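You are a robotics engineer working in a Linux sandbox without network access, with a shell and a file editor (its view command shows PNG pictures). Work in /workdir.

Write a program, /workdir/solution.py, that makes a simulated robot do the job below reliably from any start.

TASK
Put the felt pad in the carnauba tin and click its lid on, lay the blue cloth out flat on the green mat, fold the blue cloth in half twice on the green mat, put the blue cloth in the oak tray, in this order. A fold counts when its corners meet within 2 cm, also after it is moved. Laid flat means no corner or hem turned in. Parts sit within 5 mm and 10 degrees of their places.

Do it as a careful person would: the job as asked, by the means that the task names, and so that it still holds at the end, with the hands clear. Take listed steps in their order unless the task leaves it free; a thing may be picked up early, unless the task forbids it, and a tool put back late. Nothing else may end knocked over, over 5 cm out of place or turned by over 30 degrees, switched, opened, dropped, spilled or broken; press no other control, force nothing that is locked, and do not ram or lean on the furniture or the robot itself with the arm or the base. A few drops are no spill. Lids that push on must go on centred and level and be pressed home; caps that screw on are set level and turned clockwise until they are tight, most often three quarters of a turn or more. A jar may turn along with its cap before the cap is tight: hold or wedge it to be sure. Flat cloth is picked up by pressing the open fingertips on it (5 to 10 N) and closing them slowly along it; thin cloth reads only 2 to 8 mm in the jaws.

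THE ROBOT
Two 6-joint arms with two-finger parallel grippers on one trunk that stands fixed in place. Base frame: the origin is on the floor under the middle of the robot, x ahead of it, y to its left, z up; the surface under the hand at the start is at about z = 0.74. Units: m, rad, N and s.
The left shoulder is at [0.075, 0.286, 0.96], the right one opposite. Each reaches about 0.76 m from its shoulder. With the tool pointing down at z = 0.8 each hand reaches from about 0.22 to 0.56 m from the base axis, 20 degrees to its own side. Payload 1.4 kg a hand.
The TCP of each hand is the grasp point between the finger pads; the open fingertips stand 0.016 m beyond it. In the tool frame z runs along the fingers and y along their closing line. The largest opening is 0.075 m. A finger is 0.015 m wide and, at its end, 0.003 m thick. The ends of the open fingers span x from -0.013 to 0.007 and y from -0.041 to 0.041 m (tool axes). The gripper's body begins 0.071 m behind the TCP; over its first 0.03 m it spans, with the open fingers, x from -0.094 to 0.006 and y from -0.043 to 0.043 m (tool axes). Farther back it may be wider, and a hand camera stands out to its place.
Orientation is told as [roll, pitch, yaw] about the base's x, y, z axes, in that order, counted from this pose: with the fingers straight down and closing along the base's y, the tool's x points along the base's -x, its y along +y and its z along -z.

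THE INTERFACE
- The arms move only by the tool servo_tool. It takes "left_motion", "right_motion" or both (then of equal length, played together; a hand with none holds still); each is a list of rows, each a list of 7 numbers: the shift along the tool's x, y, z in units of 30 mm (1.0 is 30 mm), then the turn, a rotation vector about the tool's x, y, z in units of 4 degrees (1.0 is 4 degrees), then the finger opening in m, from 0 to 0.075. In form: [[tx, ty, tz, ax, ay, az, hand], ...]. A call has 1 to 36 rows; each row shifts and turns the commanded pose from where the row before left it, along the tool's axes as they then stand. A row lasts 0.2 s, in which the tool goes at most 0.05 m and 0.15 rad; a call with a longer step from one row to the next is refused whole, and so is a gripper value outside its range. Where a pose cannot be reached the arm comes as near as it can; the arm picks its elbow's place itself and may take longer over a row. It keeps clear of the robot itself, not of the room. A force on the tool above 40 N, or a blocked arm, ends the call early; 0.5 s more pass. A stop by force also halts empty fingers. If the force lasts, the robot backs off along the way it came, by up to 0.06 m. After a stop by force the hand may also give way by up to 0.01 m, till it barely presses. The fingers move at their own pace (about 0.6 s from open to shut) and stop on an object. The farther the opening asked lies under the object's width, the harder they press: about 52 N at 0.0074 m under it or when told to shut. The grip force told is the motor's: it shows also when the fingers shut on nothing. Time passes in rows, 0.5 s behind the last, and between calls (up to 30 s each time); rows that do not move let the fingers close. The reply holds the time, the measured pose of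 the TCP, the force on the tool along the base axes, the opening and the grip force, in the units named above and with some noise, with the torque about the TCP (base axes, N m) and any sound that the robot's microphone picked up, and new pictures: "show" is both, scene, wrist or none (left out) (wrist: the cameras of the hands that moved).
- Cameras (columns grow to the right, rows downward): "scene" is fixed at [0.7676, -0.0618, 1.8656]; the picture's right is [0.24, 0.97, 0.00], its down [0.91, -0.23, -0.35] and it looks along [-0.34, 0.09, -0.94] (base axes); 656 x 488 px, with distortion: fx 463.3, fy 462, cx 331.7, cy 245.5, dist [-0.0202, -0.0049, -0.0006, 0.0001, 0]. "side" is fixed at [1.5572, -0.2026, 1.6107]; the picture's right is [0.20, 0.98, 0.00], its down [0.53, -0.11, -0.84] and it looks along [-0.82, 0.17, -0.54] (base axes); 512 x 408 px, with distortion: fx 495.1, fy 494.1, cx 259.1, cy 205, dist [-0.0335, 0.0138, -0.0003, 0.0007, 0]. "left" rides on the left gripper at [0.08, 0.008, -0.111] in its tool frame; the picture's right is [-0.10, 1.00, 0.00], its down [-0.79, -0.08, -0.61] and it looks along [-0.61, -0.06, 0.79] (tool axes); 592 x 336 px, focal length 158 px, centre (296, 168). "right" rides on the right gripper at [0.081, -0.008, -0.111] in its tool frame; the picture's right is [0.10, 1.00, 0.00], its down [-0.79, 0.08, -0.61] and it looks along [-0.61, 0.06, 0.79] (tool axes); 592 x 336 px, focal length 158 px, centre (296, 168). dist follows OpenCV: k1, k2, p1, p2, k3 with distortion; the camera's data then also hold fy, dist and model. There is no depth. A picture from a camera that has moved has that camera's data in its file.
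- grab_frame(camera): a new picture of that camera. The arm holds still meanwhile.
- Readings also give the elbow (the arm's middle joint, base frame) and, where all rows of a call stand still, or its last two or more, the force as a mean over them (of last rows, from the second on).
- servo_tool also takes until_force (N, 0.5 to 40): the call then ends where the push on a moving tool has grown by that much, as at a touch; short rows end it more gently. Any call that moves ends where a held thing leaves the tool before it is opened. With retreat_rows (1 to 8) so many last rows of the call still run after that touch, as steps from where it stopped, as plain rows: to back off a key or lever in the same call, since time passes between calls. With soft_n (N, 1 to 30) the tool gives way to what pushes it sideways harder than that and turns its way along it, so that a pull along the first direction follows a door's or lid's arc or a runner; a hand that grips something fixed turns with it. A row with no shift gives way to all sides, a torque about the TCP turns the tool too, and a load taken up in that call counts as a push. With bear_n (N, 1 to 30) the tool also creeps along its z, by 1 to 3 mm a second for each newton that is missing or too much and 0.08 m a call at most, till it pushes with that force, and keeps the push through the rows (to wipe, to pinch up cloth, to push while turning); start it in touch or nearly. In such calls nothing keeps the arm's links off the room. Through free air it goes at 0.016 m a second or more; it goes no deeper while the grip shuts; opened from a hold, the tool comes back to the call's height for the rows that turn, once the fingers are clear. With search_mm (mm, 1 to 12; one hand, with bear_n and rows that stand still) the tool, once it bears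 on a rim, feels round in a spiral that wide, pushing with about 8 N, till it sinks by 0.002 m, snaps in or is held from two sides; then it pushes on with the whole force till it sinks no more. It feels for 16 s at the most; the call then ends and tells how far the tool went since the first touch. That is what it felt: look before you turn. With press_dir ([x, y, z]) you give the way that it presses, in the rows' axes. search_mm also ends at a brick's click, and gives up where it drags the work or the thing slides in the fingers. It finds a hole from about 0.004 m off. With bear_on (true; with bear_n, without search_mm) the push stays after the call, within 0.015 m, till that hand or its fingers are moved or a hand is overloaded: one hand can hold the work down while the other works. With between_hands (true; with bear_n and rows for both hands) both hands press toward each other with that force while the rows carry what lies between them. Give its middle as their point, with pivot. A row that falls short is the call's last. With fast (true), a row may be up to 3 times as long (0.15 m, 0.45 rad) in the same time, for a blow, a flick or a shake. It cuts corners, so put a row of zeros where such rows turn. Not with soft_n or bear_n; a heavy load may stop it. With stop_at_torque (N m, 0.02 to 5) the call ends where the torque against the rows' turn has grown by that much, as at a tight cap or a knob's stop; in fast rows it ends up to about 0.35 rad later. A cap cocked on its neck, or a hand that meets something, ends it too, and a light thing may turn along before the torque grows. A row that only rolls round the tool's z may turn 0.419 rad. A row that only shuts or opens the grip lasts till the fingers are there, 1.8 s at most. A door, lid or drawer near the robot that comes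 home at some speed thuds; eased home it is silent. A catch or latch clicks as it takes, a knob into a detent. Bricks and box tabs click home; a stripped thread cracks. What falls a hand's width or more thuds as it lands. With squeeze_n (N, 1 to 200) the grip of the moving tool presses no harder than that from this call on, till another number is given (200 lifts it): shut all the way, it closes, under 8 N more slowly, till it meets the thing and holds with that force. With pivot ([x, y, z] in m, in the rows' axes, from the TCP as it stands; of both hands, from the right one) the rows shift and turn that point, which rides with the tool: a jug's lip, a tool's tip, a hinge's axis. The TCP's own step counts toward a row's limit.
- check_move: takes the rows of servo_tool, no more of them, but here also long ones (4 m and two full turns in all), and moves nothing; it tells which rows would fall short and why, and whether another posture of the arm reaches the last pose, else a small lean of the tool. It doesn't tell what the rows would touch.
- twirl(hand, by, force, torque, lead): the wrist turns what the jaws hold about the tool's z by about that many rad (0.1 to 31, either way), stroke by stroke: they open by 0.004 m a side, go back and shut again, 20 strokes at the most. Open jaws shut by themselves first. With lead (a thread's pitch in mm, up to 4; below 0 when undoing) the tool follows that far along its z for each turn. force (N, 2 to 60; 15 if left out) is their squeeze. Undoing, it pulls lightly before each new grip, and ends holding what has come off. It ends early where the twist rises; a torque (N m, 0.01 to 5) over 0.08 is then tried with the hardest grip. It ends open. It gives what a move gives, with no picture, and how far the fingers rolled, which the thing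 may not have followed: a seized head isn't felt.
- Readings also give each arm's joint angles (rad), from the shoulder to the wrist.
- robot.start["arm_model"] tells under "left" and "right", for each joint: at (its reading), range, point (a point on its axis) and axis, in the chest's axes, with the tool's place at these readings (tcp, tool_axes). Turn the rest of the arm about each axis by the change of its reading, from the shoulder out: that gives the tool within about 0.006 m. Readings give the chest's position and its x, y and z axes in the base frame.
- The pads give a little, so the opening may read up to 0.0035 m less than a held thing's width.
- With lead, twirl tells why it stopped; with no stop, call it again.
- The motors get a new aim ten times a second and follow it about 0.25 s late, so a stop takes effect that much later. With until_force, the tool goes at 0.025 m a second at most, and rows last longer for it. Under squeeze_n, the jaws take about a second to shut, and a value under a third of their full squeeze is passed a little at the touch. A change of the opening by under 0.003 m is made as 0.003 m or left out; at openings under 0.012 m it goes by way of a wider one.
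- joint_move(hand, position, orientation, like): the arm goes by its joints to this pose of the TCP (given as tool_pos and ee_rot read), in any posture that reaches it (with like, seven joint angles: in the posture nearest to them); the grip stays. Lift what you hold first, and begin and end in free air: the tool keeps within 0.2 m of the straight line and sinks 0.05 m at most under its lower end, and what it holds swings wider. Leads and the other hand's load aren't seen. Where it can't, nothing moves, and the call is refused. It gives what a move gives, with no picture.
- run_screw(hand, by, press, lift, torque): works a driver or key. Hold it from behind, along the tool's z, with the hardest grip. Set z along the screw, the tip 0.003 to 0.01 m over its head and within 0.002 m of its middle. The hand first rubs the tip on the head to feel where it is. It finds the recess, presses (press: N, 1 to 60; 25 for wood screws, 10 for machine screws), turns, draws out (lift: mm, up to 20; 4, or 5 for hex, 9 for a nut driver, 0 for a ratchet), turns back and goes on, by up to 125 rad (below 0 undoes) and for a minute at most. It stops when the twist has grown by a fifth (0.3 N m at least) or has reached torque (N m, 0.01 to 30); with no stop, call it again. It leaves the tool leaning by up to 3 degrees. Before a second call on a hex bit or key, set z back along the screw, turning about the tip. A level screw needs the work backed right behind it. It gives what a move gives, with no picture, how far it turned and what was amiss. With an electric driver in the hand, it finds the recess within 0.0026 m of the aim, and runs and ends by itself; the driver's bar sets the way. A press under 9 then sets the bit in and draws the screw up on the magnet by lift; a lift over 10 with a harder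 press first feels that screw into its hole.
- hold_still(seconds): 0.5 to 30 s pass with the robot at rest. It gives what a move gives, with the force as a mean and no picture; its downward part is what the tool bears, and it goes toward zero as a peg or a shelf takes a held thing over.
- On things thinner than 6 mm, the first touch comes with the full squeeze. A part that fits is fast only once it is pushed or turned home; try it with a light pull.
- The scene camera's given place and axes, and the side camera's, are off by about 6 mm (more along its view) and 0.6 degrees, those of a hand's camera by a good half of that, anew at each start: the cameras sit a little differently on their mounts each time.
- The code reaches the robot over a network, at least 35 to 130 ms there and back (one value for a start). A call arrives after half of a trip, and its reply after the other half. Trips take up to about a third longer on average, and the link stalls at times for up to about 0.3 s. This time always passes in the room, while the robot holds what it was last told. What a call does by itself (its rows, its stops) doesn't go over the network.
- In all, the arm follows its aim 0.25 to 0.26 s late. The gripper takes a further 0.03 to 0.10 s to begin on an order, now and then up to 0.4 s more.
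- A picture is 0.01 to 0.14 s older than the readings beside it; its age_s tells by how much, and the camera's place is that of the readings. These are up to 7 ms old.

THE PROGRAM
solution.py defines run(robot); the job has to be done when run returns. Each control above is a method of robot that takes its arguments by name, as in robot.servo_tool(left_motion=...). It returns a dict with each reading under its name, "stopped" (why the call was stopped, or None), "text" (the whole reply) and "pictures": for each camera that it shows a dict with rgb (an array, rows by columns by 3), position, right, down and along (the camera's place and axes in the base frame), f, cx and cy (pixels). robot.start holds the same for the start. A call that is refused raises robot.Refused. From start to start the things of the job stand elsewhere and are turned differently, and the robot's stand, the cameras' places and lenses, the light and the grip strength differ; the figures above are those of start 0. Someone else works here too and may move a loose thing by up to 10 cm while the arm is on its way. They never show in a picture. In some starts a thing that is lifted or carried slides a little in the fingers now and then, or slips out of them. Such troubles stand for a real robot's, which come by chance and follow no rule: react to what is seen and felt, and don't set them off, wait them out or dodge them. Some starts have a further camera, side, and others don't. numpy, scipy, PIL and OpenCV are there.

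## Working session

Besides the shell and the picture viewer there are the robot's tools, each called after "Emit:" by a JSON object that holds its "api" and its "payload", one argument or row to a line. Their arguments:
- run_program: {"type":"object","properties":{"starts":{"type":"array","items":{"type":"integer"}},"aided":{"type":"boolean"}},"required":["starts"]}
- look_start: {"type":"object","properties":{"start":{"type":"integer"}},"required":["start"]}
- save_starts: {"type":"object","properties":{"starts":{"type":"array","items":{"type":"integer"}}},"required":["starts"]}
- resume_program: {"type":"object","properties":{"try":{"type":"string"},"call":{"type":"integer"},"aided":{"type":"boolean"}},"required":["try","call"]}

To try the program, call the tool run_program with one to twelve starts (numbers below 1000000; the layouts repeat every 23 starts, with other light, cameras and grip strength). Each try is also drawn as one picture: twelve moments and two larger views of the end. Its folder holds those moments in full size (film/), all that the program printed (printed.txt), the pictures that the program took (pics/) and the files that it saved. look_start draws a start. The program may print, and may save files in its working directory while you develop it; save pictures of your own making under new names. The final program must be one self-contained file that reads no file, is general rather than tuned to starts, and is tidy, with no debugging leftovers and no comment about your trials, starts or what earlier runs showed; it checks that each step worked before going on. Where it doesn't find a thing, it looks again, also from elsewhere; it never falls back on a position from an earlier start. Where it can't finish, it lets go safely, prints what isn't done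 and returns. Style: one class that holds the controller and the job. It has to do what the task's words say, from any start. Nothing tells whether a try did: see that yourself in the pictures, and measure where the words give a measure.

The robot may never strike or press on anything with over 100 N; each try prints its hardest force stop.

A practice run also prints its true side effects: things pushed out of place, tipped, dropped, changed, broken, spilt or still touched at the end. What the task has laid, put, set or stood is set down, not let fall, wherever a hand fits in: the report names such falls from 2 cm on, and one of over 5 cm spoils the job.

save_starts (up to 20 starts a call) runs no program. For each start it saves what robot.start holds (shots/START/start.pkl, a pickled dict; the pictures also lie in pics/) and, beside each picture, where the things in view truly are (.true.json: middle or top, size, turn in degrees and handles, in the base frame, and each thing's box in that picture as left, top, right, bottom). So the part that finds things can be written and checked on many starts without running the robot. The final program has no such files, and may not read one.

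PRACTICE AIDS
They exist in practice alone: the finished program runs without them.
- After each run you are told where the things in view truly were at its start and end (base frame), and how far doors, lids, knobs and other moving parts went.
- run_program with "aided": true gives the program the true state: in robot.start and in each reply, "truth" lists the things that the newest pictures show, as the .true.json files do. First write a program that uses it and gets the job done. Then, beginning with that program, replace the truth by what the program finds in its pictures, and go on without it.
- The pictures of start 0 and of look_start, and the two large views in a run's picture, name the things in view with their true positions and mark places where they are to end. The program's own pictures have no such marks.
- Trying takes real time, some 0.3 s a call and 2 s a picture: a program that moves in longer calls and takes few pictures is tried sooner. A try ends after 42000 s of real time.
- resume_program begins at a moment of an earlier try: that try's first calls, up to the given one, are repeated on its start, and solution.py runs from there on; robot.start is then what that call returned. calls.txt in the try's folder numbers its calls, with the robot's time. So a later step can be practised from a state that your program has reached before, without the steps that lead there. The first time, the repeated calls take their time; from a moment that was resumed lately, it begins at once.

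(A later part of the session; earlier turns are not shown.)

View /workdir/view/m.png

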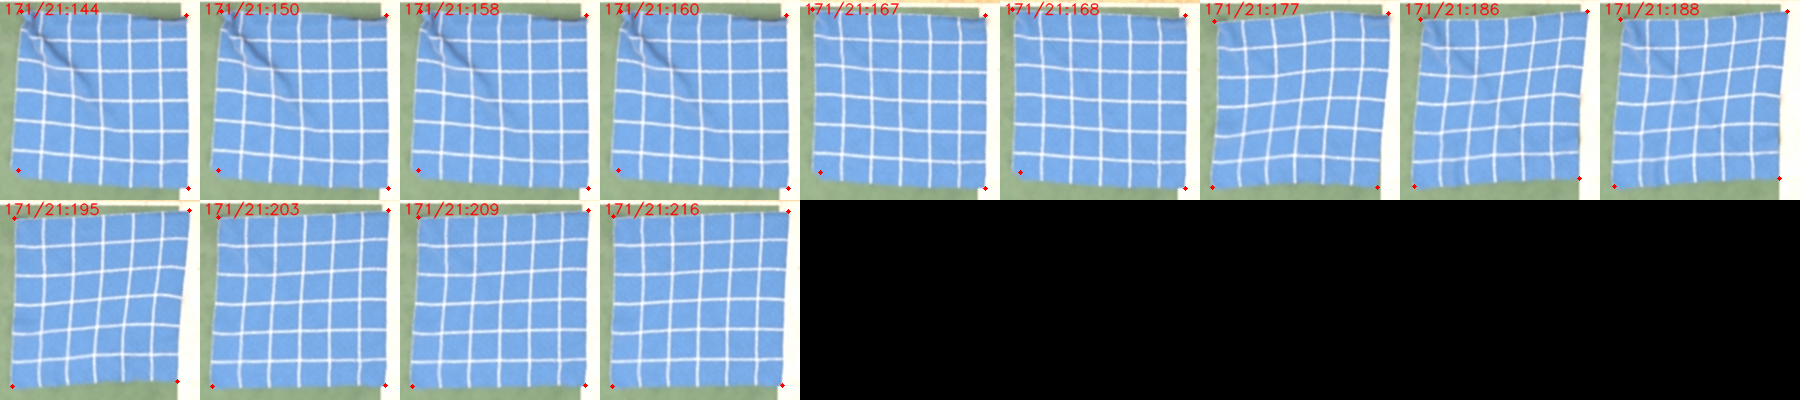

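```bash
cd /workdir && wc -l src/*.py && cat src/70_cloth.py
```

```text
   69 src/10_head.py
  222 src/20_geom.py
  152 src/30_vision.py
  101 src/40_tray_vision.py
  143 src/42_cloth_vision.py
  243 src/50_ctrl.py
  246 src/60_tray.py
  528 src/70_cloth.py
    3 src/90_tail.py
 1707 total
    # ------------------------------------------------------------ handling cloth

    def see_cloth(self):
        for _ in range(3):
            self.park()
            self.scene = self.look("scene")
            outline = cloth_outline(self.scene, self.mat)
            if outline is not None:
                return outline
        raise RuntimeError("the blue cloth was not found")

    def sweep(self, *stations, **options):
        """Takes hands through stations, each of which gives every hand's pose."""
        return self.move({hand: [station[hand] for station in stations] for hand in stations[0]}, **options)

    def grip_at(self, hand, tip, inset=INSET, lean=0.1):
        """The pose on the bench that closes as nearly across a tip of the cloth as the arm allows, or None."""
        point = tip.place + inset * tip.inward
        if by_wall(self.tray, point):
            return None
        point = at_height(point, level_at(self.tray, point))
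        facing = outward(hand, point)
        twist = wrapped(bearing(tip.inward) - facing, np.pi) if tip.yaw is None else wrapped(tip.yaw - facing)
        for share in np.linspace(1, 0, 21):
            pose = self.reaching(hand, point, lean, facing + share * twist)
            if pose is not None:
                return pose
        return None

    def arms_clear(self, *stations):
        """Whether the arms keep clear of each other in these stations, with a finger's width to spare."""
        motions = {}
        with suppress(RuntimeError, self.robot.Refused):
            for hand, side in SIDE.items():
                poses = [self.as_read(hand, self.nearest_to(hand, shifted(each[hand], [0, -0.01 * side, 0])))
                         for each in stations]
                motions[hand + "_motion"] = [row_between(*step, OPEN) for step in zip([self.aim[hand]] + poses, poses)]
            return "other arm" not in self.robot.check_move(**motions)["text"]
        return False

    def hover(self, grips, opening):
        """Brings the hands, from outside, to just above their grips; tells whether they got there."""
        middle = np.mean([pose[:3, 3] for pose in grips.values()], axis=0)
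        apart = {hand: shifted(pose, 0.05 * UP + (0.12 - min(length(pose[:3, 3] - middle), 0.12))
                               * unit(pose[:3, 3] - middle)) for hand, pose in grips.items()}
        there = all(length(self.tip(hand) - pose[:3, 3]) < 0.04 for hand, pose in grips.items())
        if not (there or self.travel(apart, opening=opening, height=TABLE + 0.08)):
            return False
        self.sweep(raised(grips, 0.019), opening=opening)
        self.settle(raised(grips, 0.016), within=0.002, tries=2)
        self.grips.update(grips)
        return True

    def rake(self, grips, force, opening, drift=(0, 0)):
        """Presses the open fingers on the cloth and closes them slowly along it; gives where the hands end.

        They move on with the drift (a unit vector) so that the leading finger stays in its place.
        """
        closing = self.opening[next(iter(grips))] - opening
        ends = {hand: shifted(pose, at_height(drift, 0) * closing / 2) for hand, pose in grips.items()}
        self.sweep(grips, pressed(grips, force), rows=2)
        self.sweep(pressed(ends, force), opening=opening, rows=int(closing / 0.0059), squeeze_n=200)
        return ends

    def tighten(self, hands, force):
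        """Shuts the fingers step by step, only until they hold so hard: a crushed tuck does not fall open again."""
        for opening in (0.008, 0.0048, 0.0016):
            loose = [hand for hand in hands if self.squeeze(hand) < force and self.opening[hand] > opening + 0.003]
            if loose:
                self.sweep(dict.fromkeys(loose), opening=opening)

    def nip(self, grips, force, drift):
        """Rakes up a tuck of cloth and lifts it."""
        grips = self.rake(grips, force, 0.008, drift)
        self.tighten(grips, 7)
        self.sweep(raised(grips, 0.002))
        self.tighten(grips, 3)
        self.sweep(raised(grips, 0.02), rows=2)

    def pinch(self, tips, inset=INSET, opening=PINCH, lean=0.1, drift=(0, 0)):
        """Pinches the cloth up at each hand's tip, deeper and wider where that fails; tells whether all hold."""
        for more in (0.0, 0.005, 0.012):
            grips = {hand: self.grip_at(hand, tip, inset + more, lean) for hand, tip in tips.items()
                     if not (more and self.holding(hand))}
            if not grips or any(pose is None for pose in grips.values()):
                break
            if not self.hover(grips, min(opening + 2 * more, WIDE_PINCH)):
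                break
            self.nip(grips, max(6.5, 140 * opening) + 200 * more, drift)
        return self.holding(*tips)

    def holding(self, *hands):
        return all(0.0008 < self.width(hand) < 0.025 and self.squeeze(hand) > 0.6 for hand in hands)

    def let_go(self, *hands, opening=PINCH):
        self.sweep(dict.fromkeys(hands), opening=opening)
        self.withdraw(*hands)

    def set_down(self, *hands, opening=PINCH):
        """Lets go of the cloth; where a carry ended early, only after lowering it onto the bench."""
        for hand in hands:
            x, y, height = self.tip(hand) - TABLE * UP
            if height > 0.03 and self.holding(hand):
                place = [np.clip(x, self.mat[0] - 0.05, 0.58), max(y, self.mat[1] - 0.05)]
                self.carry([{hand: placed(self.pose(hand), at_height(place, TABLE + up))} for up in (height, 0.015)])
        self.let_go(*hands, opening=opening)

    def withdraw(self, *hands):
        self.sweep({hand: shifted(self.aimed(hand), 0.02 * UP - 0.03 * self.aimed(hand)[:3, 2]) for hand in hands},
                   speed=0.12)

    def carry(self, stations, speed=0.2):
        """Takes hands smoothly through stations, as nearly as they reach; tells whether all still hold."""
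        steps = []
        for first, second in zip([{hand: self.aimed(hand) for hand in stations[0]}] + stations, stations):
            count = max(rows_between(first[hand], second[hand], 0.95 * speed) for hand in first)
            steps += [{hand: self.nearest_to(hand, blend(first[hand], second[hand], (row + 1) / count))
                       for hand in first} for row in range(count)]
        return self.sweep(*steps, speed=speed, calm=True) and self.holding(*stations[0])

    def lined_up(self, middle, angle, gap, height, tilt=0.0):
        """A station for both hands on such a line, set against it as at the pinch, then tilted about it."""
        station, change = {}, angle - line_between(self.grips)[1]
        for hand, side in SIDE.items():
            yaw = yaw_of(self.grips[hand])
            pose = tilted(turned(self.grips[hand], np.clip(yaw + change, -2.2, 2.2) - yaw), angle - np.pi / 2, tilt)
            station[hand] = placed(pose, at_height(middle + side * gap / 2 * heading(angle), TABLE + height))
        return station

    def hoisting(self, middle, gap, height):
        """Stations that lift what both hands hold until it hangs, and bring them abreast."""
        first_middle, first_angle, _ = line_between(self.grips)
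        return [self.lined_up(first_middle + moved * (middle - first_middle),
                              first_angle + swung * wrapped(np.pi / 2 - first_angle), gap, height)
                for moved, swung in ((0.4, 0.3), (0.7, 0.7), (1.0, 1.0))]

    def stretch(self):
        """Draws the hands apart until the cloth between them is taut; tells how far apart that is."""
        for _ in range(10):
            self.sweep({hand: shifted(self.aimed(hand), [0, 0.015 * side, 0]) for hand, side in SIDE.items()}, rows=2)
            gap = self.tip("left")[1] - self.tip("right")[1]
            if self.aimed("left")[1, 3] - self.aimed("right")[1, 3] - gap > 0.014 or not self.holding(*SIDE):
                break
        return gap

    def hang_out(self, outline, spent):
        """Lifts the cloth by its outermost tip in reach and draws it out, so that its farthest corner trails."""
        x, y, middle = self.spot[0] - 0.02, max(self.mat[1] - 0.09, -0.15), outline.mean(axis=0)
        tips = sorted(tips_of(outline), key=lambda tip: 0.1 * near_any(tip, spent) - length(tip.place - middle))
        anywhere = [Tip(place + part * (middle - place), np.pi, unit(middle - place))
                    for part in (0, 0.4, 0.8) for place in outline[::20]]
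        for hand, tip in [*product(SIDE, tips), *product(SIDE, anywhere)]:
            if self.grip_at(hand, tip) is not None:
                if self.pinch({hand: tip}):
                    way = [(np.clip(y, tip.place[1] - 0.2, tip.place[1] + 0.1), 0.47), (y, 0.47), (y + 0.08, 0.4),
                           (y + 0.4, 0.06), (y + 0.48, 0.01)]
                    self.carry([{hand: leaning([x, across, TABLE + height], -0.6 * SIDE[hand], 0.1)}
                                for across, height in way])
                return self.set_down(hand)
        raise RuntimeError("the cloth lies out of reach")

    def laying(self, way, start, end):
        """Places and heights through which to lay hanging cloth down this way, along x from start to end."""
        span = np.clip(start, max(0.26, self.mat[0] - MAT / 2 - 0.02), 0.73) - end[0]
        return [(end + [np.clip(span, -to_go, to_go), 0], height) for to_go, height in way]

    def lay_out(self, tips, way):
        """Lifts the cloth by two tips, stretches it and lays it down along the way, clear of the tray."""
        if self.pinch(tips):
            gap = max(line_between(self.grips)[2] - 0.035, 0.16)
            if self.carry(self.hoisting(way[0][0], gap, way[0][1] + 0.015)):
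                gap = self.stretch() - 0.008
            spare = [0, max(0, gap - 0.3) / 2]
            self.carry([self.lined_up(place + spare, np.pi / 2, gap, height) for place, height in way], 0.16)
        self.set_down(*SIDE)

    def lay_way(self, tips, inward):
        """The way to lay the cloth by these tips, toward the robot or away from it; None if the arms cannot."""
        self.grips = {hand: self.grip_at(hand, tip) for hand, tip in tips.items()}
        if any(pose is None for pose in self.grips.values()):
            return None
        end = self.spot[0] - 0.155 if inward else max(0.66, self.spot[0] + 0.147)
        way = self.laying(LAYING, 1.0 * inward, np.array([end, self.spot[1]]))
        gap = max(line_between(self.grips)[2] - 0.035, 0.16)
        stations = [raised(self.grips, 0.08), self.grips, *self.hoisting(way[0][0], gap, way[0][1])]
        return way if self.arms_clear(*stations, self.lined_up(way[-1][0], np.pi / 2, gap, 0.02)) else None

    def plan_lay(self, outline, spent, turn_over):
        """The best tips that both hands can lay the cloth out by and the way to lay it, or None."""
        for tips, beyond in pairs_of(outline, spent):
            abreast = bearing(tips["left"].place - tips["right"].place) - np.pi / 2
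            for tips in tips, {hand: tip._replace(yaw=abreast) for hand, tip in tips.items()}:
                way = self.lay_way(tips, beyond != turn_over)
                if way is not None:
                    return tips, way
        return None

    def stroke(self, hand, start, end, force, pin):
        """Slides one slanting finger over the cloth like a shovel, which opens a curled hem; the other hand pins it."""
        way, facing, other = bearing(end - start), outward(hand, start), OTHER[hand]
        slant = tilted(leaning(start, facing + wrapped(way + np.pi / 2 - facing, np.pi), 0.1), way, 0.7)
        poses = []
        for point in np.linspace(start, end, 8):
            pose = self.nearest_to(hand, placed(slant, point + at_height(0.017 * heading(way), 0.014)))
            poses.append(placed(pose, at_height(pose[:3, 3], point[2] + (PINCH / 2 + 0.003) * abs(pose[2, 1]))))
        back = self.aimed(hand), self.aimed(other)
        self.go(other, shifted(pin, 0.04 * UP), opening=WIDE_PINCH, rows=2)
        self.go(other, pin, pushing(other, pin, -10 * UP), speed=0.1, rows=2)
        self.go(hand, shifted(poses[0], 0.04 * UP), shifted(poses[0], 0.012 * UP), opening=PINCH)
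        self.go(hand, *(pushing(hand, pose, -force * UP) for pose in poses), speed=0.06)
        self.go(hand, shifted(poses[-1], 0.04 * UP), back[0])
        self.go(other, pin, shifted(pin, 0.04 * UP), back[1])

    def open_corner(self, outline, index):
        """Strokes a blunt corner outward, with the opposite corner pinned."""
        corners, short = four_corners(outline)[0], shortfalls(outline)
        hand = "right" if index < 2 else "left"
        tip, opposite = corner_tip(corners, index), corner_tip(corners, index - 2)
        grips = {hand: self.grip_at(hand, tip),
                 OTHER[hand]: self.grip_at(OTHER[hand], opposite, 2 * short[index - 2] + 0.08)}
        if all(pose is not None for pose in grips.values()) and self.travel(raised(grips, 0.04)):
            ends = tip.place + np.outer([2 * short[index] + 0.025, -0.012], tip.inward)
            self.stroke(hand, *at_height(ends, TABLE + 0.003), 1.5, grips[OTHER[hand]])

    def pull_hem(self, corners, hem, shifts):
        """Presses on both ends of a hem, draws them apart and slides them on by the shifts."""
        ends = [tip.place + 0.036 * tip.inward for tip in (corner_tip(corners, index) for index in hem)]
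        apart = at_height(unit(ends[0] - ends[1]), 0)
        stations = [{hand: self.nearest_to(hand, leaning(at_height(place, TABLE + 0.001), outward(hand, place), 0.2))
                     for hand, place in zip(SIDE, ends + part * shifts)} for part in np.linspace(0, 1, 6)]
        above = raised(stations[0], 0.025)
        if self.arms_clear(raised(above, 0.08), stations[0], stations[-1]) and self.travel(above, opening=0.0):
            self.settle(above, within=0.004, tries=1)
            self.sweep(stations[0], pressed(stations[0], 5), rows=2)
            self.sweep(*({hand: pushing(hand, shifted(pose, 0.01 * SIDE[hand] * apart), 4 * SIDE[hand] * apart - 5 * UP)
                          for hand, pose in station.items()} for station in stations), speed=0.08)
            self.sweep(raised({hand: self.pose(hand) for hand in SIDE}, 0.04))

    def dress(self, outline):
        """Opens the spread cloth's blunt corners, then draws its hems straight and to their places; gives its outline."""
        stroked, pulled = np.ones(4), np.zeros(4)
        while is_open(outline):
            corners, short = four_corners(outline)[0], shortfalls(outline)
            if short.max() > 0.01:
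                index = short.argmax()
                if short[index] > stroked[index] - 0.004:
                    break
                stroked[index] = short[index]
                self.open_corner(outline, index)
< truncated lines 261-269 >
...ndex] += 1
                self.pull_hem(corners, HEMS[index], shifts[index])
            outline = self.see_cloth()
        return outline

    def flatten(self):
        """Lays the cloth out again and again, by the best corners that show, until it lies flat on the mat.

        A corner that stroking does not open is turned under: then the next lay turns the cloth over.
        """
        outline, spent, tries = self.see_cloth(), [], 0
        for attempt in range(40):
            turn_over = is_open(outline) and shortfalls(outline).max() > 0.012
            if is_open(outline):
                spent = [four_corners(outline)[0][shortfalls(outline).argmax()]]
            worth_laying = tries < 12 if spread_of(outline) > 0.6 else attempt and tries < 4
            plan = self.plan_lay(outline, spent, turn_over) if worth_laying else None
            if plan is None:
                self.hang_out(outline, spent)
                spent, tries = [self.tip("left")[:2]], 0
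            else:
                self.lay_out(*plan)
                spent, tries = [self.tip(hand)[:2] for hand in SIDE], tries + 1
            outline = self.dress(self.see_cloth())
            corners = four_corners(outline)[0]
            if misshape(outline, (CLOTH, CLOTH)) <= 0.0075 and abs(into_frame(self.mat, corners)).max() < MAT / 2:
                return corners
        raise RuntimeError("the cloth would not lie flat")

    def pinch_middles(self, corners):
        """Pinches up the middles of the left and right hems, anew where one finger drew in more than the other."""
        grips = {hand: self.grip_at(hand, tip, 0.018) for hand, tip in halving_line(self.scene, corners).items()}
        if any(pose is None for pose in grips.values()) or not self.hover(grips, WIDE_PINCH):
            return False
        views = {hand: self.look(hand) for hand in SIDE}
        tips = {hand: halving_line(view, corners)[hand] for hand, view in views.items()}
        offsets = {hand: tips[hand].place - between_corners(view, corners, hand) for hand, view in views.items()}
        for _ in range(3):
            if not self.pinch(tips, 0.018, WIDE_PINCH):
                return False
            for hand, tip in list(tips.items()):
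                middle = between_corners(self.look(hand), corners, hand) + offsets[hand]
                along = heading(tip.yaw + np.pi / 2)
                tips[hand] = tip._replace(place=tip.place + (middle - tip.place) @ along * along)
                if not 0.0055 < abs((middle - self.tip(hand)[:2]) @ along) < 0.025:
                    del tips[hand]
        return True

    def halve(self, corners):
        """Lifts the cloth by its middle line, so that the halves hang together, and lays them down."""
        if self.pinch_middles(corners):
            middle, _, gap = line_between(self.grips)
            way = self.laying(HALVING, 1.0, np.array([max(0.37, self.mat[0] - 0.17), middle[1]]))
            if self.carry(self.hoisting(way[0][0], gap + 0.004, way[0][1] + 0.025)):
                self.carry([self.lined_up(place, np.pi / 2, gap + 0.004, height, 0.7) for place, height in way], 0.12)
        self.set_down(*SIDE, opening=0.024)

    def swivel(self, corners, goal):
        """Presses on two opposite corners of the halved cloth and turns it on the mat till its fold is on the left."""
        middle, angle = corners.mean(axis=0), -np.pi / 2 - bearing(corners[1:3].mean(axis=0) - corners.mean(axis=0))
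        tips = {"left": corner_tip(corners, 3), "right": corner_tip(corners, 1)}
        stations, bearing_down = [], []
        for part in np.linspace(0, 1, 21):
            frame = np.r_[middle + part * (goal - middle), part * angle]
            points = {hand: from_frame(frame, tip.place + 0.045 * tip.inward - middle) for hand, tip in tips.items()}
            stations.append({hand: self.nearest_to(hand, leaning(at_height(point, TABLE + 0.003),
                                                                 frame[2] + 0.8 - 0.5 * SIDE[hand], 0.0))
                             for hand, point in points.items()})
            bearing_down.append({hand: pushing(hand, pose, at_height(unit(points[hand] - frame[:2]), -6))
                                 for hand, pose in stations[-1].items()})
        self.travel(raised(stations[0], 0.025), opening=0.0)
        self.sweep(stations[0], bearing_down[0], rows=2)
        self.sweep(*bearing_down, speed=0.1)
        self.sweep(stations[-1], raised(stations[-1], 0.04))
        self.park("left")

    def astride(self, ends, along, back, height, lean=0.45):
        """A station for hands that face each other over the sides of the halved cloth, so far back from its ends."""
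        station = {}
        for (hand, side), end in zip(SIDE.items(), ends):
            yaw = bearing(along) - side * np.pi / 2
            point = at_height(end - back * along + 0.016 * heading(yaw), TABLE + height)
            station[hand] = self.nearest_to(hand, leaning(point, yaw, lean))
        return station

    def fold_over(self, corners):
        """Takes the near end of the halved cloth by both corners, lays it on the far end and strokes its hem out."""
        along = unit(corners[1] + corners[2] - corners[0] - corners[3])

        def tips_at(places):
            yaws = bearing(along) + np.array([-np.pi, np.pi]) / 2
            return {hand: Tip(place + (END_PINCH / 2 - 0.005) * along, np.pi, heading(yaw), yaw)
                    for hand, place, yaw in zip(SIDE, places, yaws)}

        def close_up(*indices):
            return [outer_corners(self.look(hand), corner_tip(corners, index), TABLE + 0.004).mean(axis=0)
                    for hand, index in zip(SIDE, indices)]

        grips = {hand: self.grip_at(hand, tip, 0.018, 0.45) for hand, tip in tips_at(corners[[3, 0]]).items()}
        if any(pose is None for pose in grips.values()) or not self.hover(grips, END_PINCH):
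            raise RuntimeError("the end of the cloth is out of reach")
        way = [self.astride(corners[[2, 1]], along, *step) for step in ((0.26, 0.05), (0.21, 0.07), (0.15, 0.07))]
        if not (self.pinch(tips_at(close_up(3, 0)), 0.018, END_PINCH, 0.45, along) and self.carry(way, 0.1)):
            raise RuntimeError("the end of the cloth would not stay in the fingers")
        station = partial(self.astride, close_up(2, 1), along)
        self.carry([station(END_PINCH + 0.012, 0.035), station(END_PINCH, 0.018)], 0.1)
        self.settle(station(END_PINCH, 0.018), 0.002, 2)
        self.sweep(dict.fromkeys(SIDE), opening=END_PINCH + 0.006, rows=3)
        self.sweep(station(END_PINCH, 0.06))
        for back, force in ((0.075, 0), (0.115, 1.5)):
            self.stroke_hem(station, back, force)
            self.see_square(-np.pi / 4)
            if self.square.neat > 0.78:
                break

    def stroke_hem(self, station, back, force):
        """Strokes the upper hem of the folded cloth out from so far back, first on its closed side."""
        aloof = {hand: shifted(pose, [0, 0.03 * SIDE[hand], 0]) for hand, pose in station(END_PINCH, 0.06).items()}
        self.travel(aloof, height=TABLE + 0.06)
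        for hand, other in OTHER.items():
            start, end = (station(far, 0.007)[hand][:3, 3] for far in (back, -0.012))
            self.stroke(hand, start, end, force, station(0.1, 0.004, 0.65)[other])

    def steer(self, places, angle):
        """Presses the open fingers on the folded cloth and slides it through places, turning it on the first leg."""
        places = np.concatenate([np.linspace(first, second, 16) for first, second in zip(places, places[1:])])
        yaw = (outward("right", places[0]) + outward("right", places[-1]) - angle) / 2
        poses = [self.reaching("right", at_height(place, TABLE + 0.006), yaw=yaw + angle * min(step / 15, 1))
                 for step, place in enumerate(places)]
        if any(pose is None for pose in poses):
            return
        if self.travel({"right": shifted(poses[0], 0.03 * UP)}, opening=OPEN):
            self.go("right", poses[0], pushing("right", poses[0], -6 * UP), rows=2)
            self.go("right", *(pushing("right", pose, -6 * UP) for pose in poses), speed=0.1, rest=1)
            self.go("right", shifted(self.pose("right"), 0.04 * UP))

    def see_square(self, opening):
        """Finds the folded cloth, whose open corner lies at about this bearing from its middle."""
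        outline = self.see_cloth()
        if misshape(outline, (CLOTH / 2, CLOTH / 2)) > 0.03:
            raise RuntimeError("the cloth is not folded square")
        corners = four_corners(outline)[0]
        corners = np.roll(corners, -np.argmax(corners @ heading(opening)), axis=0)
        level = level_at(self.tray, corners.mean(axis=0))
        ends = outer_corners(self.scene, corner_tip(corners, 0), level + 0.004)
        tip = Tip(ends.mean(axis=0), np.pi / 2, unit(corners[2] - ends.mean(axis=0)))
        neat, top = top_corner(self.scene, corners, level + 0.008)
        self.square = Square(corners, tip, max(length(ends[0] - ends[1]), *length(ends - top)), neat)

    def check_square(self):
        if self.square.apart > 0.02 or self.square.neat < 0.72:
            raise RuntimeError("the corners of the cloth do not meet")

    def gather(self):
        """Shuts the fingers on all layers of the open corner, from beside it; gives the hand's pose."""
        tip = self.square.tip
        facing = outward("right", (tip.place + self.tray[:2]) / 2)
        tip = tip._replace(yaw=facing + wrapped(bearing(tip.inward) - facing, np.pi))
        for more in (0.0, 0.005, 0.01):
            grip = self.grip_at("right", tip, DEEP_INSET + more, 0.0)
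            if grip is None or not self.hover({"right": grip}, OPEN):
                break
            self.rake({"right": grip}, 5, 0.014)
            self.go("right", shifted(grip, 0.001 * UP))
            self.tighten(["right"], 10)
            if self.width("right") > 0.003:
                return grip
            self.go("right", None, opening=0.05)
        raise RuntimeError("the corner of the folded cloth could not be taken")

    def pat_down(self, grip):
        """Lets go of the open corner and strokes the ridge flat that the pinch has left."""
        inward = self.square.tip.inward
        self.go("right", None, opening=0.05)
        place = self.tip("right")[:2] - (DEEP_INSET - 0.01) * inward
        pat = self.nearest_to("right", placed(grip, at_height(place, level_at(self.tray, place) + 0.008)))
        inside = shifted(pat, at_height(0.06 * inward, 0.004))
        self.go("right", shifted(self.aimed("right"), 0.045 * UP))
        self.go("right", shifted(inside, 0.035 * UP), opening=0.008, rows=3)
        self.go("right", inside, pat, pushing("right", pat, -3 * UP), speed=0.06, rows=2)
        self.go("right", shifted(pat, 0.04 * UP))
        self.see_square(bearing(-inward))

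    def line_up(self):
        """Slides and turns the folded cloth, a little at a time, until it points at the tray's corner."""
        way = self.tray[2] + self.entry
        start = self.tray[:2] + RUN_UP * heading(way)
        for _ in range(5):
            middle, opening = self.square.corners.mean(axis=0), bearing(-self.square.tip.inward)
            angle = wrapped(way + np.pi - opening)
            if abs(angle) < 0.12 and length(middle - start) < 0.024:
                break
            goal = start if abs(angle) < 1.15 else (middle + start) / 2
            angle = np.clip(angle, -1.15, 1.15)
            self.steer([middle, [goal[0], max(middle[1], goal[1])], goal], angle)
            self.see_square(opening + 0.6 * angle)

    # ------------------------------------------------------------ the job

    def fold_twice(self, corners):
        self.halve(corners)
        outline = self.see_cloth()
        if misshape(outline, (CLOTH / 2, CLOTH)) > 0.011:
            raise RuntimeError("the first fold is crooked")
        self.swivel(four_corners(outline)[0], [self.spot[0], np.clip(0, self.mat[1] - 0.1, self.mat[1] + 0.1)])
        outline = self.see_cloth()
        if misshape(outline, (CLOTH, CLOTH / 2)) > 0.011:
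            raise RuntimeError("the halved cloth would not turn")
        self.fold_over(four_corners(outline)[0])
        self.check_square()

    def stow_cloth(self):
        """Draws the folded cloth by its open corner over a corner of the tray and down into the well."""
        self.see_tray(self.tray[:2])
        back = heading(self.tray[2] + self.entry)
        for _ in range(3):
            if beyond_tray(self.tray, self.square.corners).min() > 0:
                self.line_up()
            grip = self.gather()
            to_go = (grip[:2, 3] - self.tray[:2]) @ back
            way = [(to_go - 0.01, 0.06)] + [step for step in STOWING if step[0] < to_go]
            self.carry([{"right": placed(grip, at_height(self.tray[:2] + far * back, TABLE + height))}
                        for far, height in way], 0.08)
            self.pat_down(grip)
            if abs(into_frame(self.tray, self.square.corners)).max() < TRAY_OUTER:
                return self.check_square()
        raise RuntimeError("the cloth would not go into the tray")

    def put_cloth_away(self):
        """Lays the cloth flat, folds it and stows it, from the beginning again where a step goes wrong."""
        self.see_tray(self.tray[:2])
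        self.slide_tray(self.plan_bench())
        for rounds_left in range(5, -1, -1):
            try:
                self.fold_twice(self.flatten())
                return self.stow_cloth()
            except (RuntimeError, self.robot.Refused):
                if not rounds_left:
                    raise
                self.free_hands()

    def free_hands(self):
        held = [hand for hand in SIDE if self.squeeze(hand) > 1.5]
        if held and self.mat is not None:
            self.set_down(*held, opening=OPEN)

    def survey(self):
        self.calibrate()
        self.spot = np.clip([0.44, 0], self.mat[:2] - 0.035, self.mat[:2] + 0.03)
        self.see_tray(self.mat[:2] - [0, 0.33])
        self.home = self.tray

    def tidy_up(self):
        """Lets go of what is still held, slides the tray back to where it stood and takes the hands away."""
        self.free_hands()
        if self.home is not None:
            self.see_tray(self.tray[:2])
            self.slide_tray(self.home)
        self.park()

    def run(self):
        steps = [(self.survey, "finding the things"), (self.put_pad_in_tin, "pad into the tin"),
                 (self.put_lid_on, "lid on the tin"), (self.put_cloth_away, "cloth flat, folded twice and in the tray")]
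        for todo in (steps, [(self.tidy_up, "tray back in its place, hands clear")]):
            try:
                while todo:
                    todo[0][0]()
                    todo.pop(0)
            except (RuntimeError, self.robot.Refused) as trouble:
                print(f"Stopped: {trouble}. Not done: {'; '.join(name for _, name in todo)}.")
```

```bash
cd /workdir && cat dev/full.py && cat dev/harness.py
```

```text
from harness import *
def run_no(): return int(os.path.basename(os.getcwd())[:3])
def S(x): return str((np.asarray(x)*1000).round().astype(int).tolist()).replace(' ','')
def inside(*names): return next((f.name for f in traceback.extract_stack() if f.name in names),None)
def faults(v):
    t=v['truth']['blue cloth']
    if t.get('lies_open',0)<.7: return '%d%%'%(100*t.get('lies_open',0))
    o=cloth_outline(v,v['mat']); c,_=four_corners(o); T=to_world(v['mat'],v['truth'],t['own_corners']); s=''
    for i in (0,3,1,2):
        k=length(T[:,:2]-c[i]).argmin(); d=length(T[k,:2]-c[i])*1000
        s+=('.' if d<16 else '%d%s'%(d,'u' if T[k,2]<TABLE+.0016 else 'o'))+('/' if i==3 else '')
    return ('%d(%s)'%(1000*misshape(o,(CLOTH,CLOTH)),s)).replace('(../..)','')
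class TimeUp(BaseException): pass
class Lab(Dev):
    cap=1e9
    def see_cloth(s):
        o=super().see_cloth(); s.before=s.corners(); did=s.__dict__.pop('did',None)
        if did in('f1','sw'): s.half(did,o)
        elif did: s.views[-1]['tag']=did; print('OFF',s.__dict__.pop('who','')+did+faults({**s.views[-1],**s.scene}))
        if s.robot.t>s.cap and inside('flatten'): raise Exception('cap')
        return o
    def plan_lay(s,o,sp,turn):
        p=super().plan_lay(o,sp,turn); s.did='U' if turn else 'a'; return p
    def hang_out(s,*a): s.did='H'; super().hang_out(*a)
    def open_corner(s,*a): s.did='S'; super().open_corner(*a)
    def pull_hem(s,c,h,*a):
        s.did='P'; n=s.robot.n; super().pull_hem(c,h,*a); s.who='RFLN'[HEMS.index(h)]+'!'*(s.robot.n<n+3)
    def halve(s,*a): s.did='f1'; super().halve(*a)
    def pinch(s,tips,*a):
        T=s.before[:,:2]; s.nips=0; r=super().pinch(tips,*a)
        s.who=''.join((lambda d:str(d.argmin()) if d.min()<.038 else '~' if d.min()<.07 else 'x')(length(T-s.grips[h][:2,3])) for h in tips if s.grips.get(h) is not None)+'+'*(s.nips-1)+'!'*(not r)
        if inside('fold_over'): s.mark('nip')
        if inside('halve') and tips:
            t=s.corners(); t=t[np.argsort(-t[:,1])]; print('OFF mid',*[h[0]+S((t[2*i:2*i+2,:2].mean(0)-s.tip(h)[:2])@heading(line_between(s.grips)[1]-np.pi/2)) for i,h in enumerate(SIDE) if h in tips])
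        return r
    def nip(s,*a): s.nips+=1; super().nip(*a)
    def set_down(s,*h,**k):
        if inside('flatten') and not s.holding(*h): s.who=s.__dict__.get('who','')+'?'
        super().set_down(*h,**k)
    def swivel(s,*a): s.did='sw'; super().swivel(*a)
    def order(s): a=s.half0; o=np.lexsort((a[:,2],a[:,0]>a[:,0].mean())); return o[[2,3,1,0]]
    def fold_over(s,*a,**k): s.half0=s.before; super().fold_over(*a,**k)
    def settle(s,g,*a,**k):
        super().settle(g,*a,**k)
        if traceback.extract_stack()[-2].name=='fold_over': s.mark('laid')
    def mark(s,tag):
        s.look('right','ar'); s.views[-1]['label']=tag; t=s.corners()[s.order()]-s.tip('right')
        print('OFF',tag,S(t[2:] if tag=='nip' else t[:2,:2]),*(['w%.1f/%.0f'%(s.width(h)*1000,s.squeeze(h)) for h in SIDE] if tag=='laid' else []))
    def half(s,tag,o):
        s.views[-1]['tag']=tag; t=s.corners(); D=length(t[:,None]-t)
        pr=sorted([(a,b) if t[a,2]>t[b,2] else (b,a) for a in range(4) for b in range(a) if D[a,b]<.12],key=lambda p:-t[p[0],1])
        print('OFF',tag,'#%d'%s.robot.n,S([t[a]-t[b] for a,b in pr]) if tag=='f1' else '','m'+S(min(misshape(o,(CLOTH/2,CLOTH)),misshape(o,(CLOTH,CLOTH/2)))))
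    def see_square(s,a):
        try: super().see_square(a)
        finally: s.views[-1]['tag']='f2'
        _,tip,d,neat=s.square; t=s.corners()[s.order()]; q=np.c_[into_frame(np.r_[t[0,:2],bearing(-tip.inward)-np.pi/4],t)[:,::-1],t[:,2]-t[0,2]]
        if inside('line_up'): return print('OFF li')
        print('OFF #%d'%s.robot.n,'saw',S(d),'n%.0f'%(100*neat),'s'+S(side_lengths(s.square.corners)[[3,0]]-CLOTH/2),'=%.0f'%(length(t[:,None]-t).max()*1000),S(q[1:]))
    def gather(s):
        g=super().gather(); print('OFF w%.1f'%(1000*s.width('right'))); return g
    def put_lid_on(s):
        super().put_lid_on(); print('OFF t%d'%s.robot.t,S(s.true('carnauba tin lid')-s.true('carnauba wax tin')))
    def fold_twice(s,c):
        print('OFF NL #%d t%d'%(s.robot.n,s.robot.t),'z'+S(s.corners()[:,2]-TABLE),s.robot.truth['blue cloth']['lies_open'])
        try: return super().fold_twice(c)
        except RuntimeError as e: print('OFF',e); raise
    def stow_cloth(s): print('OFF STOW #%d'%s.robot.n); super().stow_cloth(); print('OFF DONE t%d'%s.robot.t)
class Once(Lab):
    def check_square(s): pass
    def put_cloth_away(s): s.slide_tray(s.plan_bench()); s.fold_twice(s.flatten()); s.stow_cloth()
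class Cloth(Once):
    def put_pad_in_tin(s): pass
    def put_lid_on(s): pass
    def tidy_up(s): pass
import sys, os, time, pickle, copy, traceback, shutil, re
sys.path[:0]=['/workdir','/workdir/dev']
import job
from job import *
np.set_printoptions(precision=3,suppress=True,linewidth=220)
Square.__new__.__defaults__=(None,)
class Spy:
    def __init__(s,robot): s.r=robot; s.start=robot.start; s.Refused=robot.Refused; s.n=0; s.truth={}; s.take(robot.start); s.job=None; s.states={}; s.t=robot.start.get('time_s',0)
    def take(s,r):
        for t in r.get('truth') or []: s.truth[t['name']+(' floor' if t['name']=='oak tray' and 'top' in t else '')]=t
    def __getattr__(s,name):
        def f(**kw):
            if s.job: s.states[s.n]={k:(v if k=='gripper' else copy.deepcopy(v)) for k,v in s.job.__dict__.items() if k not in('robot','views','scene')}
            t=time.time(); r=getattr(s.r,name)(**kw); s.n+=1; s.take(r)
            if name in('servo_tool','joint_move'):
                j=s.job; j.note(r); who=[f.name for f in traceback.extract_stack()[:-1] if f.name not in('play','move','go','travel')][-1]
                extra=[l for l in r['text'].split('\n') if 'reach' in l or not re.match(r'(left|right)[_ ]|time_s|chest|stopped in',l)]
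                print(f"#{s.n} t{r['time_s']:.0f}+{r['time_s']-s.t:.1f} {who}",*[f"{h[0]}{j.tip(h)} F{np.round(r[h+'_wrist_force']).astype(int)} w{r[h+'_gripper_width']*1000:.1f} g{r[h+'_grasp_force']:.0f}" for h in SIDE if h+'_motion' in kw or kw.get('hand')==h],(r['stopped'] or '')[:175],*extra)
                s.t=r['time_s']
            return r
        return f
class Dev(Job):
    def __init__(s,robot,state=None):
        spy=Spy(robot); s.views=[]
        if state is None: super().__init__(spy)
        else: s.__dict__.update(state); s.robot=spy
        spy.job=s
    def look(s,camera,tag=None):
        v=super().look(camera); tag=tag or traceback.extract_stack()[-2].name
        name=f'v/{s.robot.n:03d}_{camera}_{tag}.png'; os.makedirs('v',exist_ok=True); cv2.imwrite(name,v['rgb'][:,:,::-1].astype(np.uint8))
        s.views.append(dict({k:x for k,x in v.items() if k not in('rgb','grey','colour','blue')},name=name,n=s.robot.n,camera=camera,tag=tag,tint=s.tint[camera],truth=copy.deepcopy(s.robot.truth),mat=s.mat,tray=s.tray,hands={h:s.pose(h) for h in SIDE},widths={h:s.width(h) for h in SIDE}))
        return v
    def snap(s,tag,*cams):
        for c in cams:
            try: s.look(c,tag)
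            except s.robot.Refused: pass
        if 'blue cloth' in s.robot.truth: print('   ',tag,s.corners().round(3).tolist(),s.robot.truth['blue cloth'].get('lies_open'),s.robot.truth['blue cloth']['top_z'])
    def w(s,p): return to_world(s.mat,s.robot.truth,p)
    def corners(s): return s.w(s.robot.truth['blue cloth']['own_corners'])
    def true(s,name): return s.w(s.robot.truth[name]['centre'])
    def fit_arm(s,hand,views):
        t=time.process_time(); r=super().fit_arm(hand,views); print('fit',hand,'px',r,'cpu %.1f'%(time.process_time()-t),((s.errors[hand]-USUAL_ERRORS)/ERROR_SPREAD).round(1)); return r
def to_world(mat,truth,p):
    p=np.array(p,float); m=truth['green mat']['top']; p[...,:2]=from_frame(mat,p[...,:2]-m[:2]); return p
def start_no(): return int(re.search(r'start(\d+)',os.getcwd()).group(1))
def drive(robot,fn,resume=None,cls=Dev):
    out=sys.stdout; sys.stdout=open('log.txt','w',buffering=1); shutil.copy('/workdir/job.py','job_used.py'); t=time.time()
    j=cls(robot,state_at(*resume) if resume else None); msg=None
    if resume: j.robot.n=resume[1]
    try: msg=fn(j)
    except Exception as e: traceback.print_exc(file=sys.stdout); msg='EXC '+repr(e)
    finally:
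        j.robot.states[j.robot.n]={k:v for k,v in j.__dict__.items() if k not in('robot','views','scene')}
        pickle.dump(j.views,open('views.pkl','wb')); pickle.dump(j.robot.states,open('states.pkl','wb')); print('RESULT',msg); sys.stdout=out
    print(msg or '','real %.0f cpu %.0f'%(time.time()-t,time.process_time()))
def views(run,pick=lambda v:True):
    for v in pickle.load(open(f'/workdir/runs/{run}/views.pkl','rb')):
        if not pick(v): continue
        v['rgb']=cv2.imread(f'/workdir/runs/{run}/'+v['name'])[:,:,::-1].astype(np.float32); v['grey']=v['rgb'].mean(2)
        v['colour']=chroma(v['rgb'])-(v['tint'] if v['tint'] is not None else (-.15,-.22)); v['blue']=v['colour'][...,1]-v['colour'][...,0]
        yield v
def top(v,middle,reach,step=0.001,z=TABLE):
    return np.nan_to_num(sample(v['rgb'],project(v,at_height(grid(middle,reach,step),z))))[:,:,::-1].astype(np.uint8).copy()
def offline(run,n):
    j=Job.__new__(Job); j.__dict__.update(state_at(run,n)); return j
def state_at(run,n):
    S=pickle.load(open(f'/workdir/runs/{run}/states.pkl','rb')); return dict(dict(grips={}),**S[n])|dict(aim=S[n-1]['aim'],opening=S[n-1]['opening'])
```

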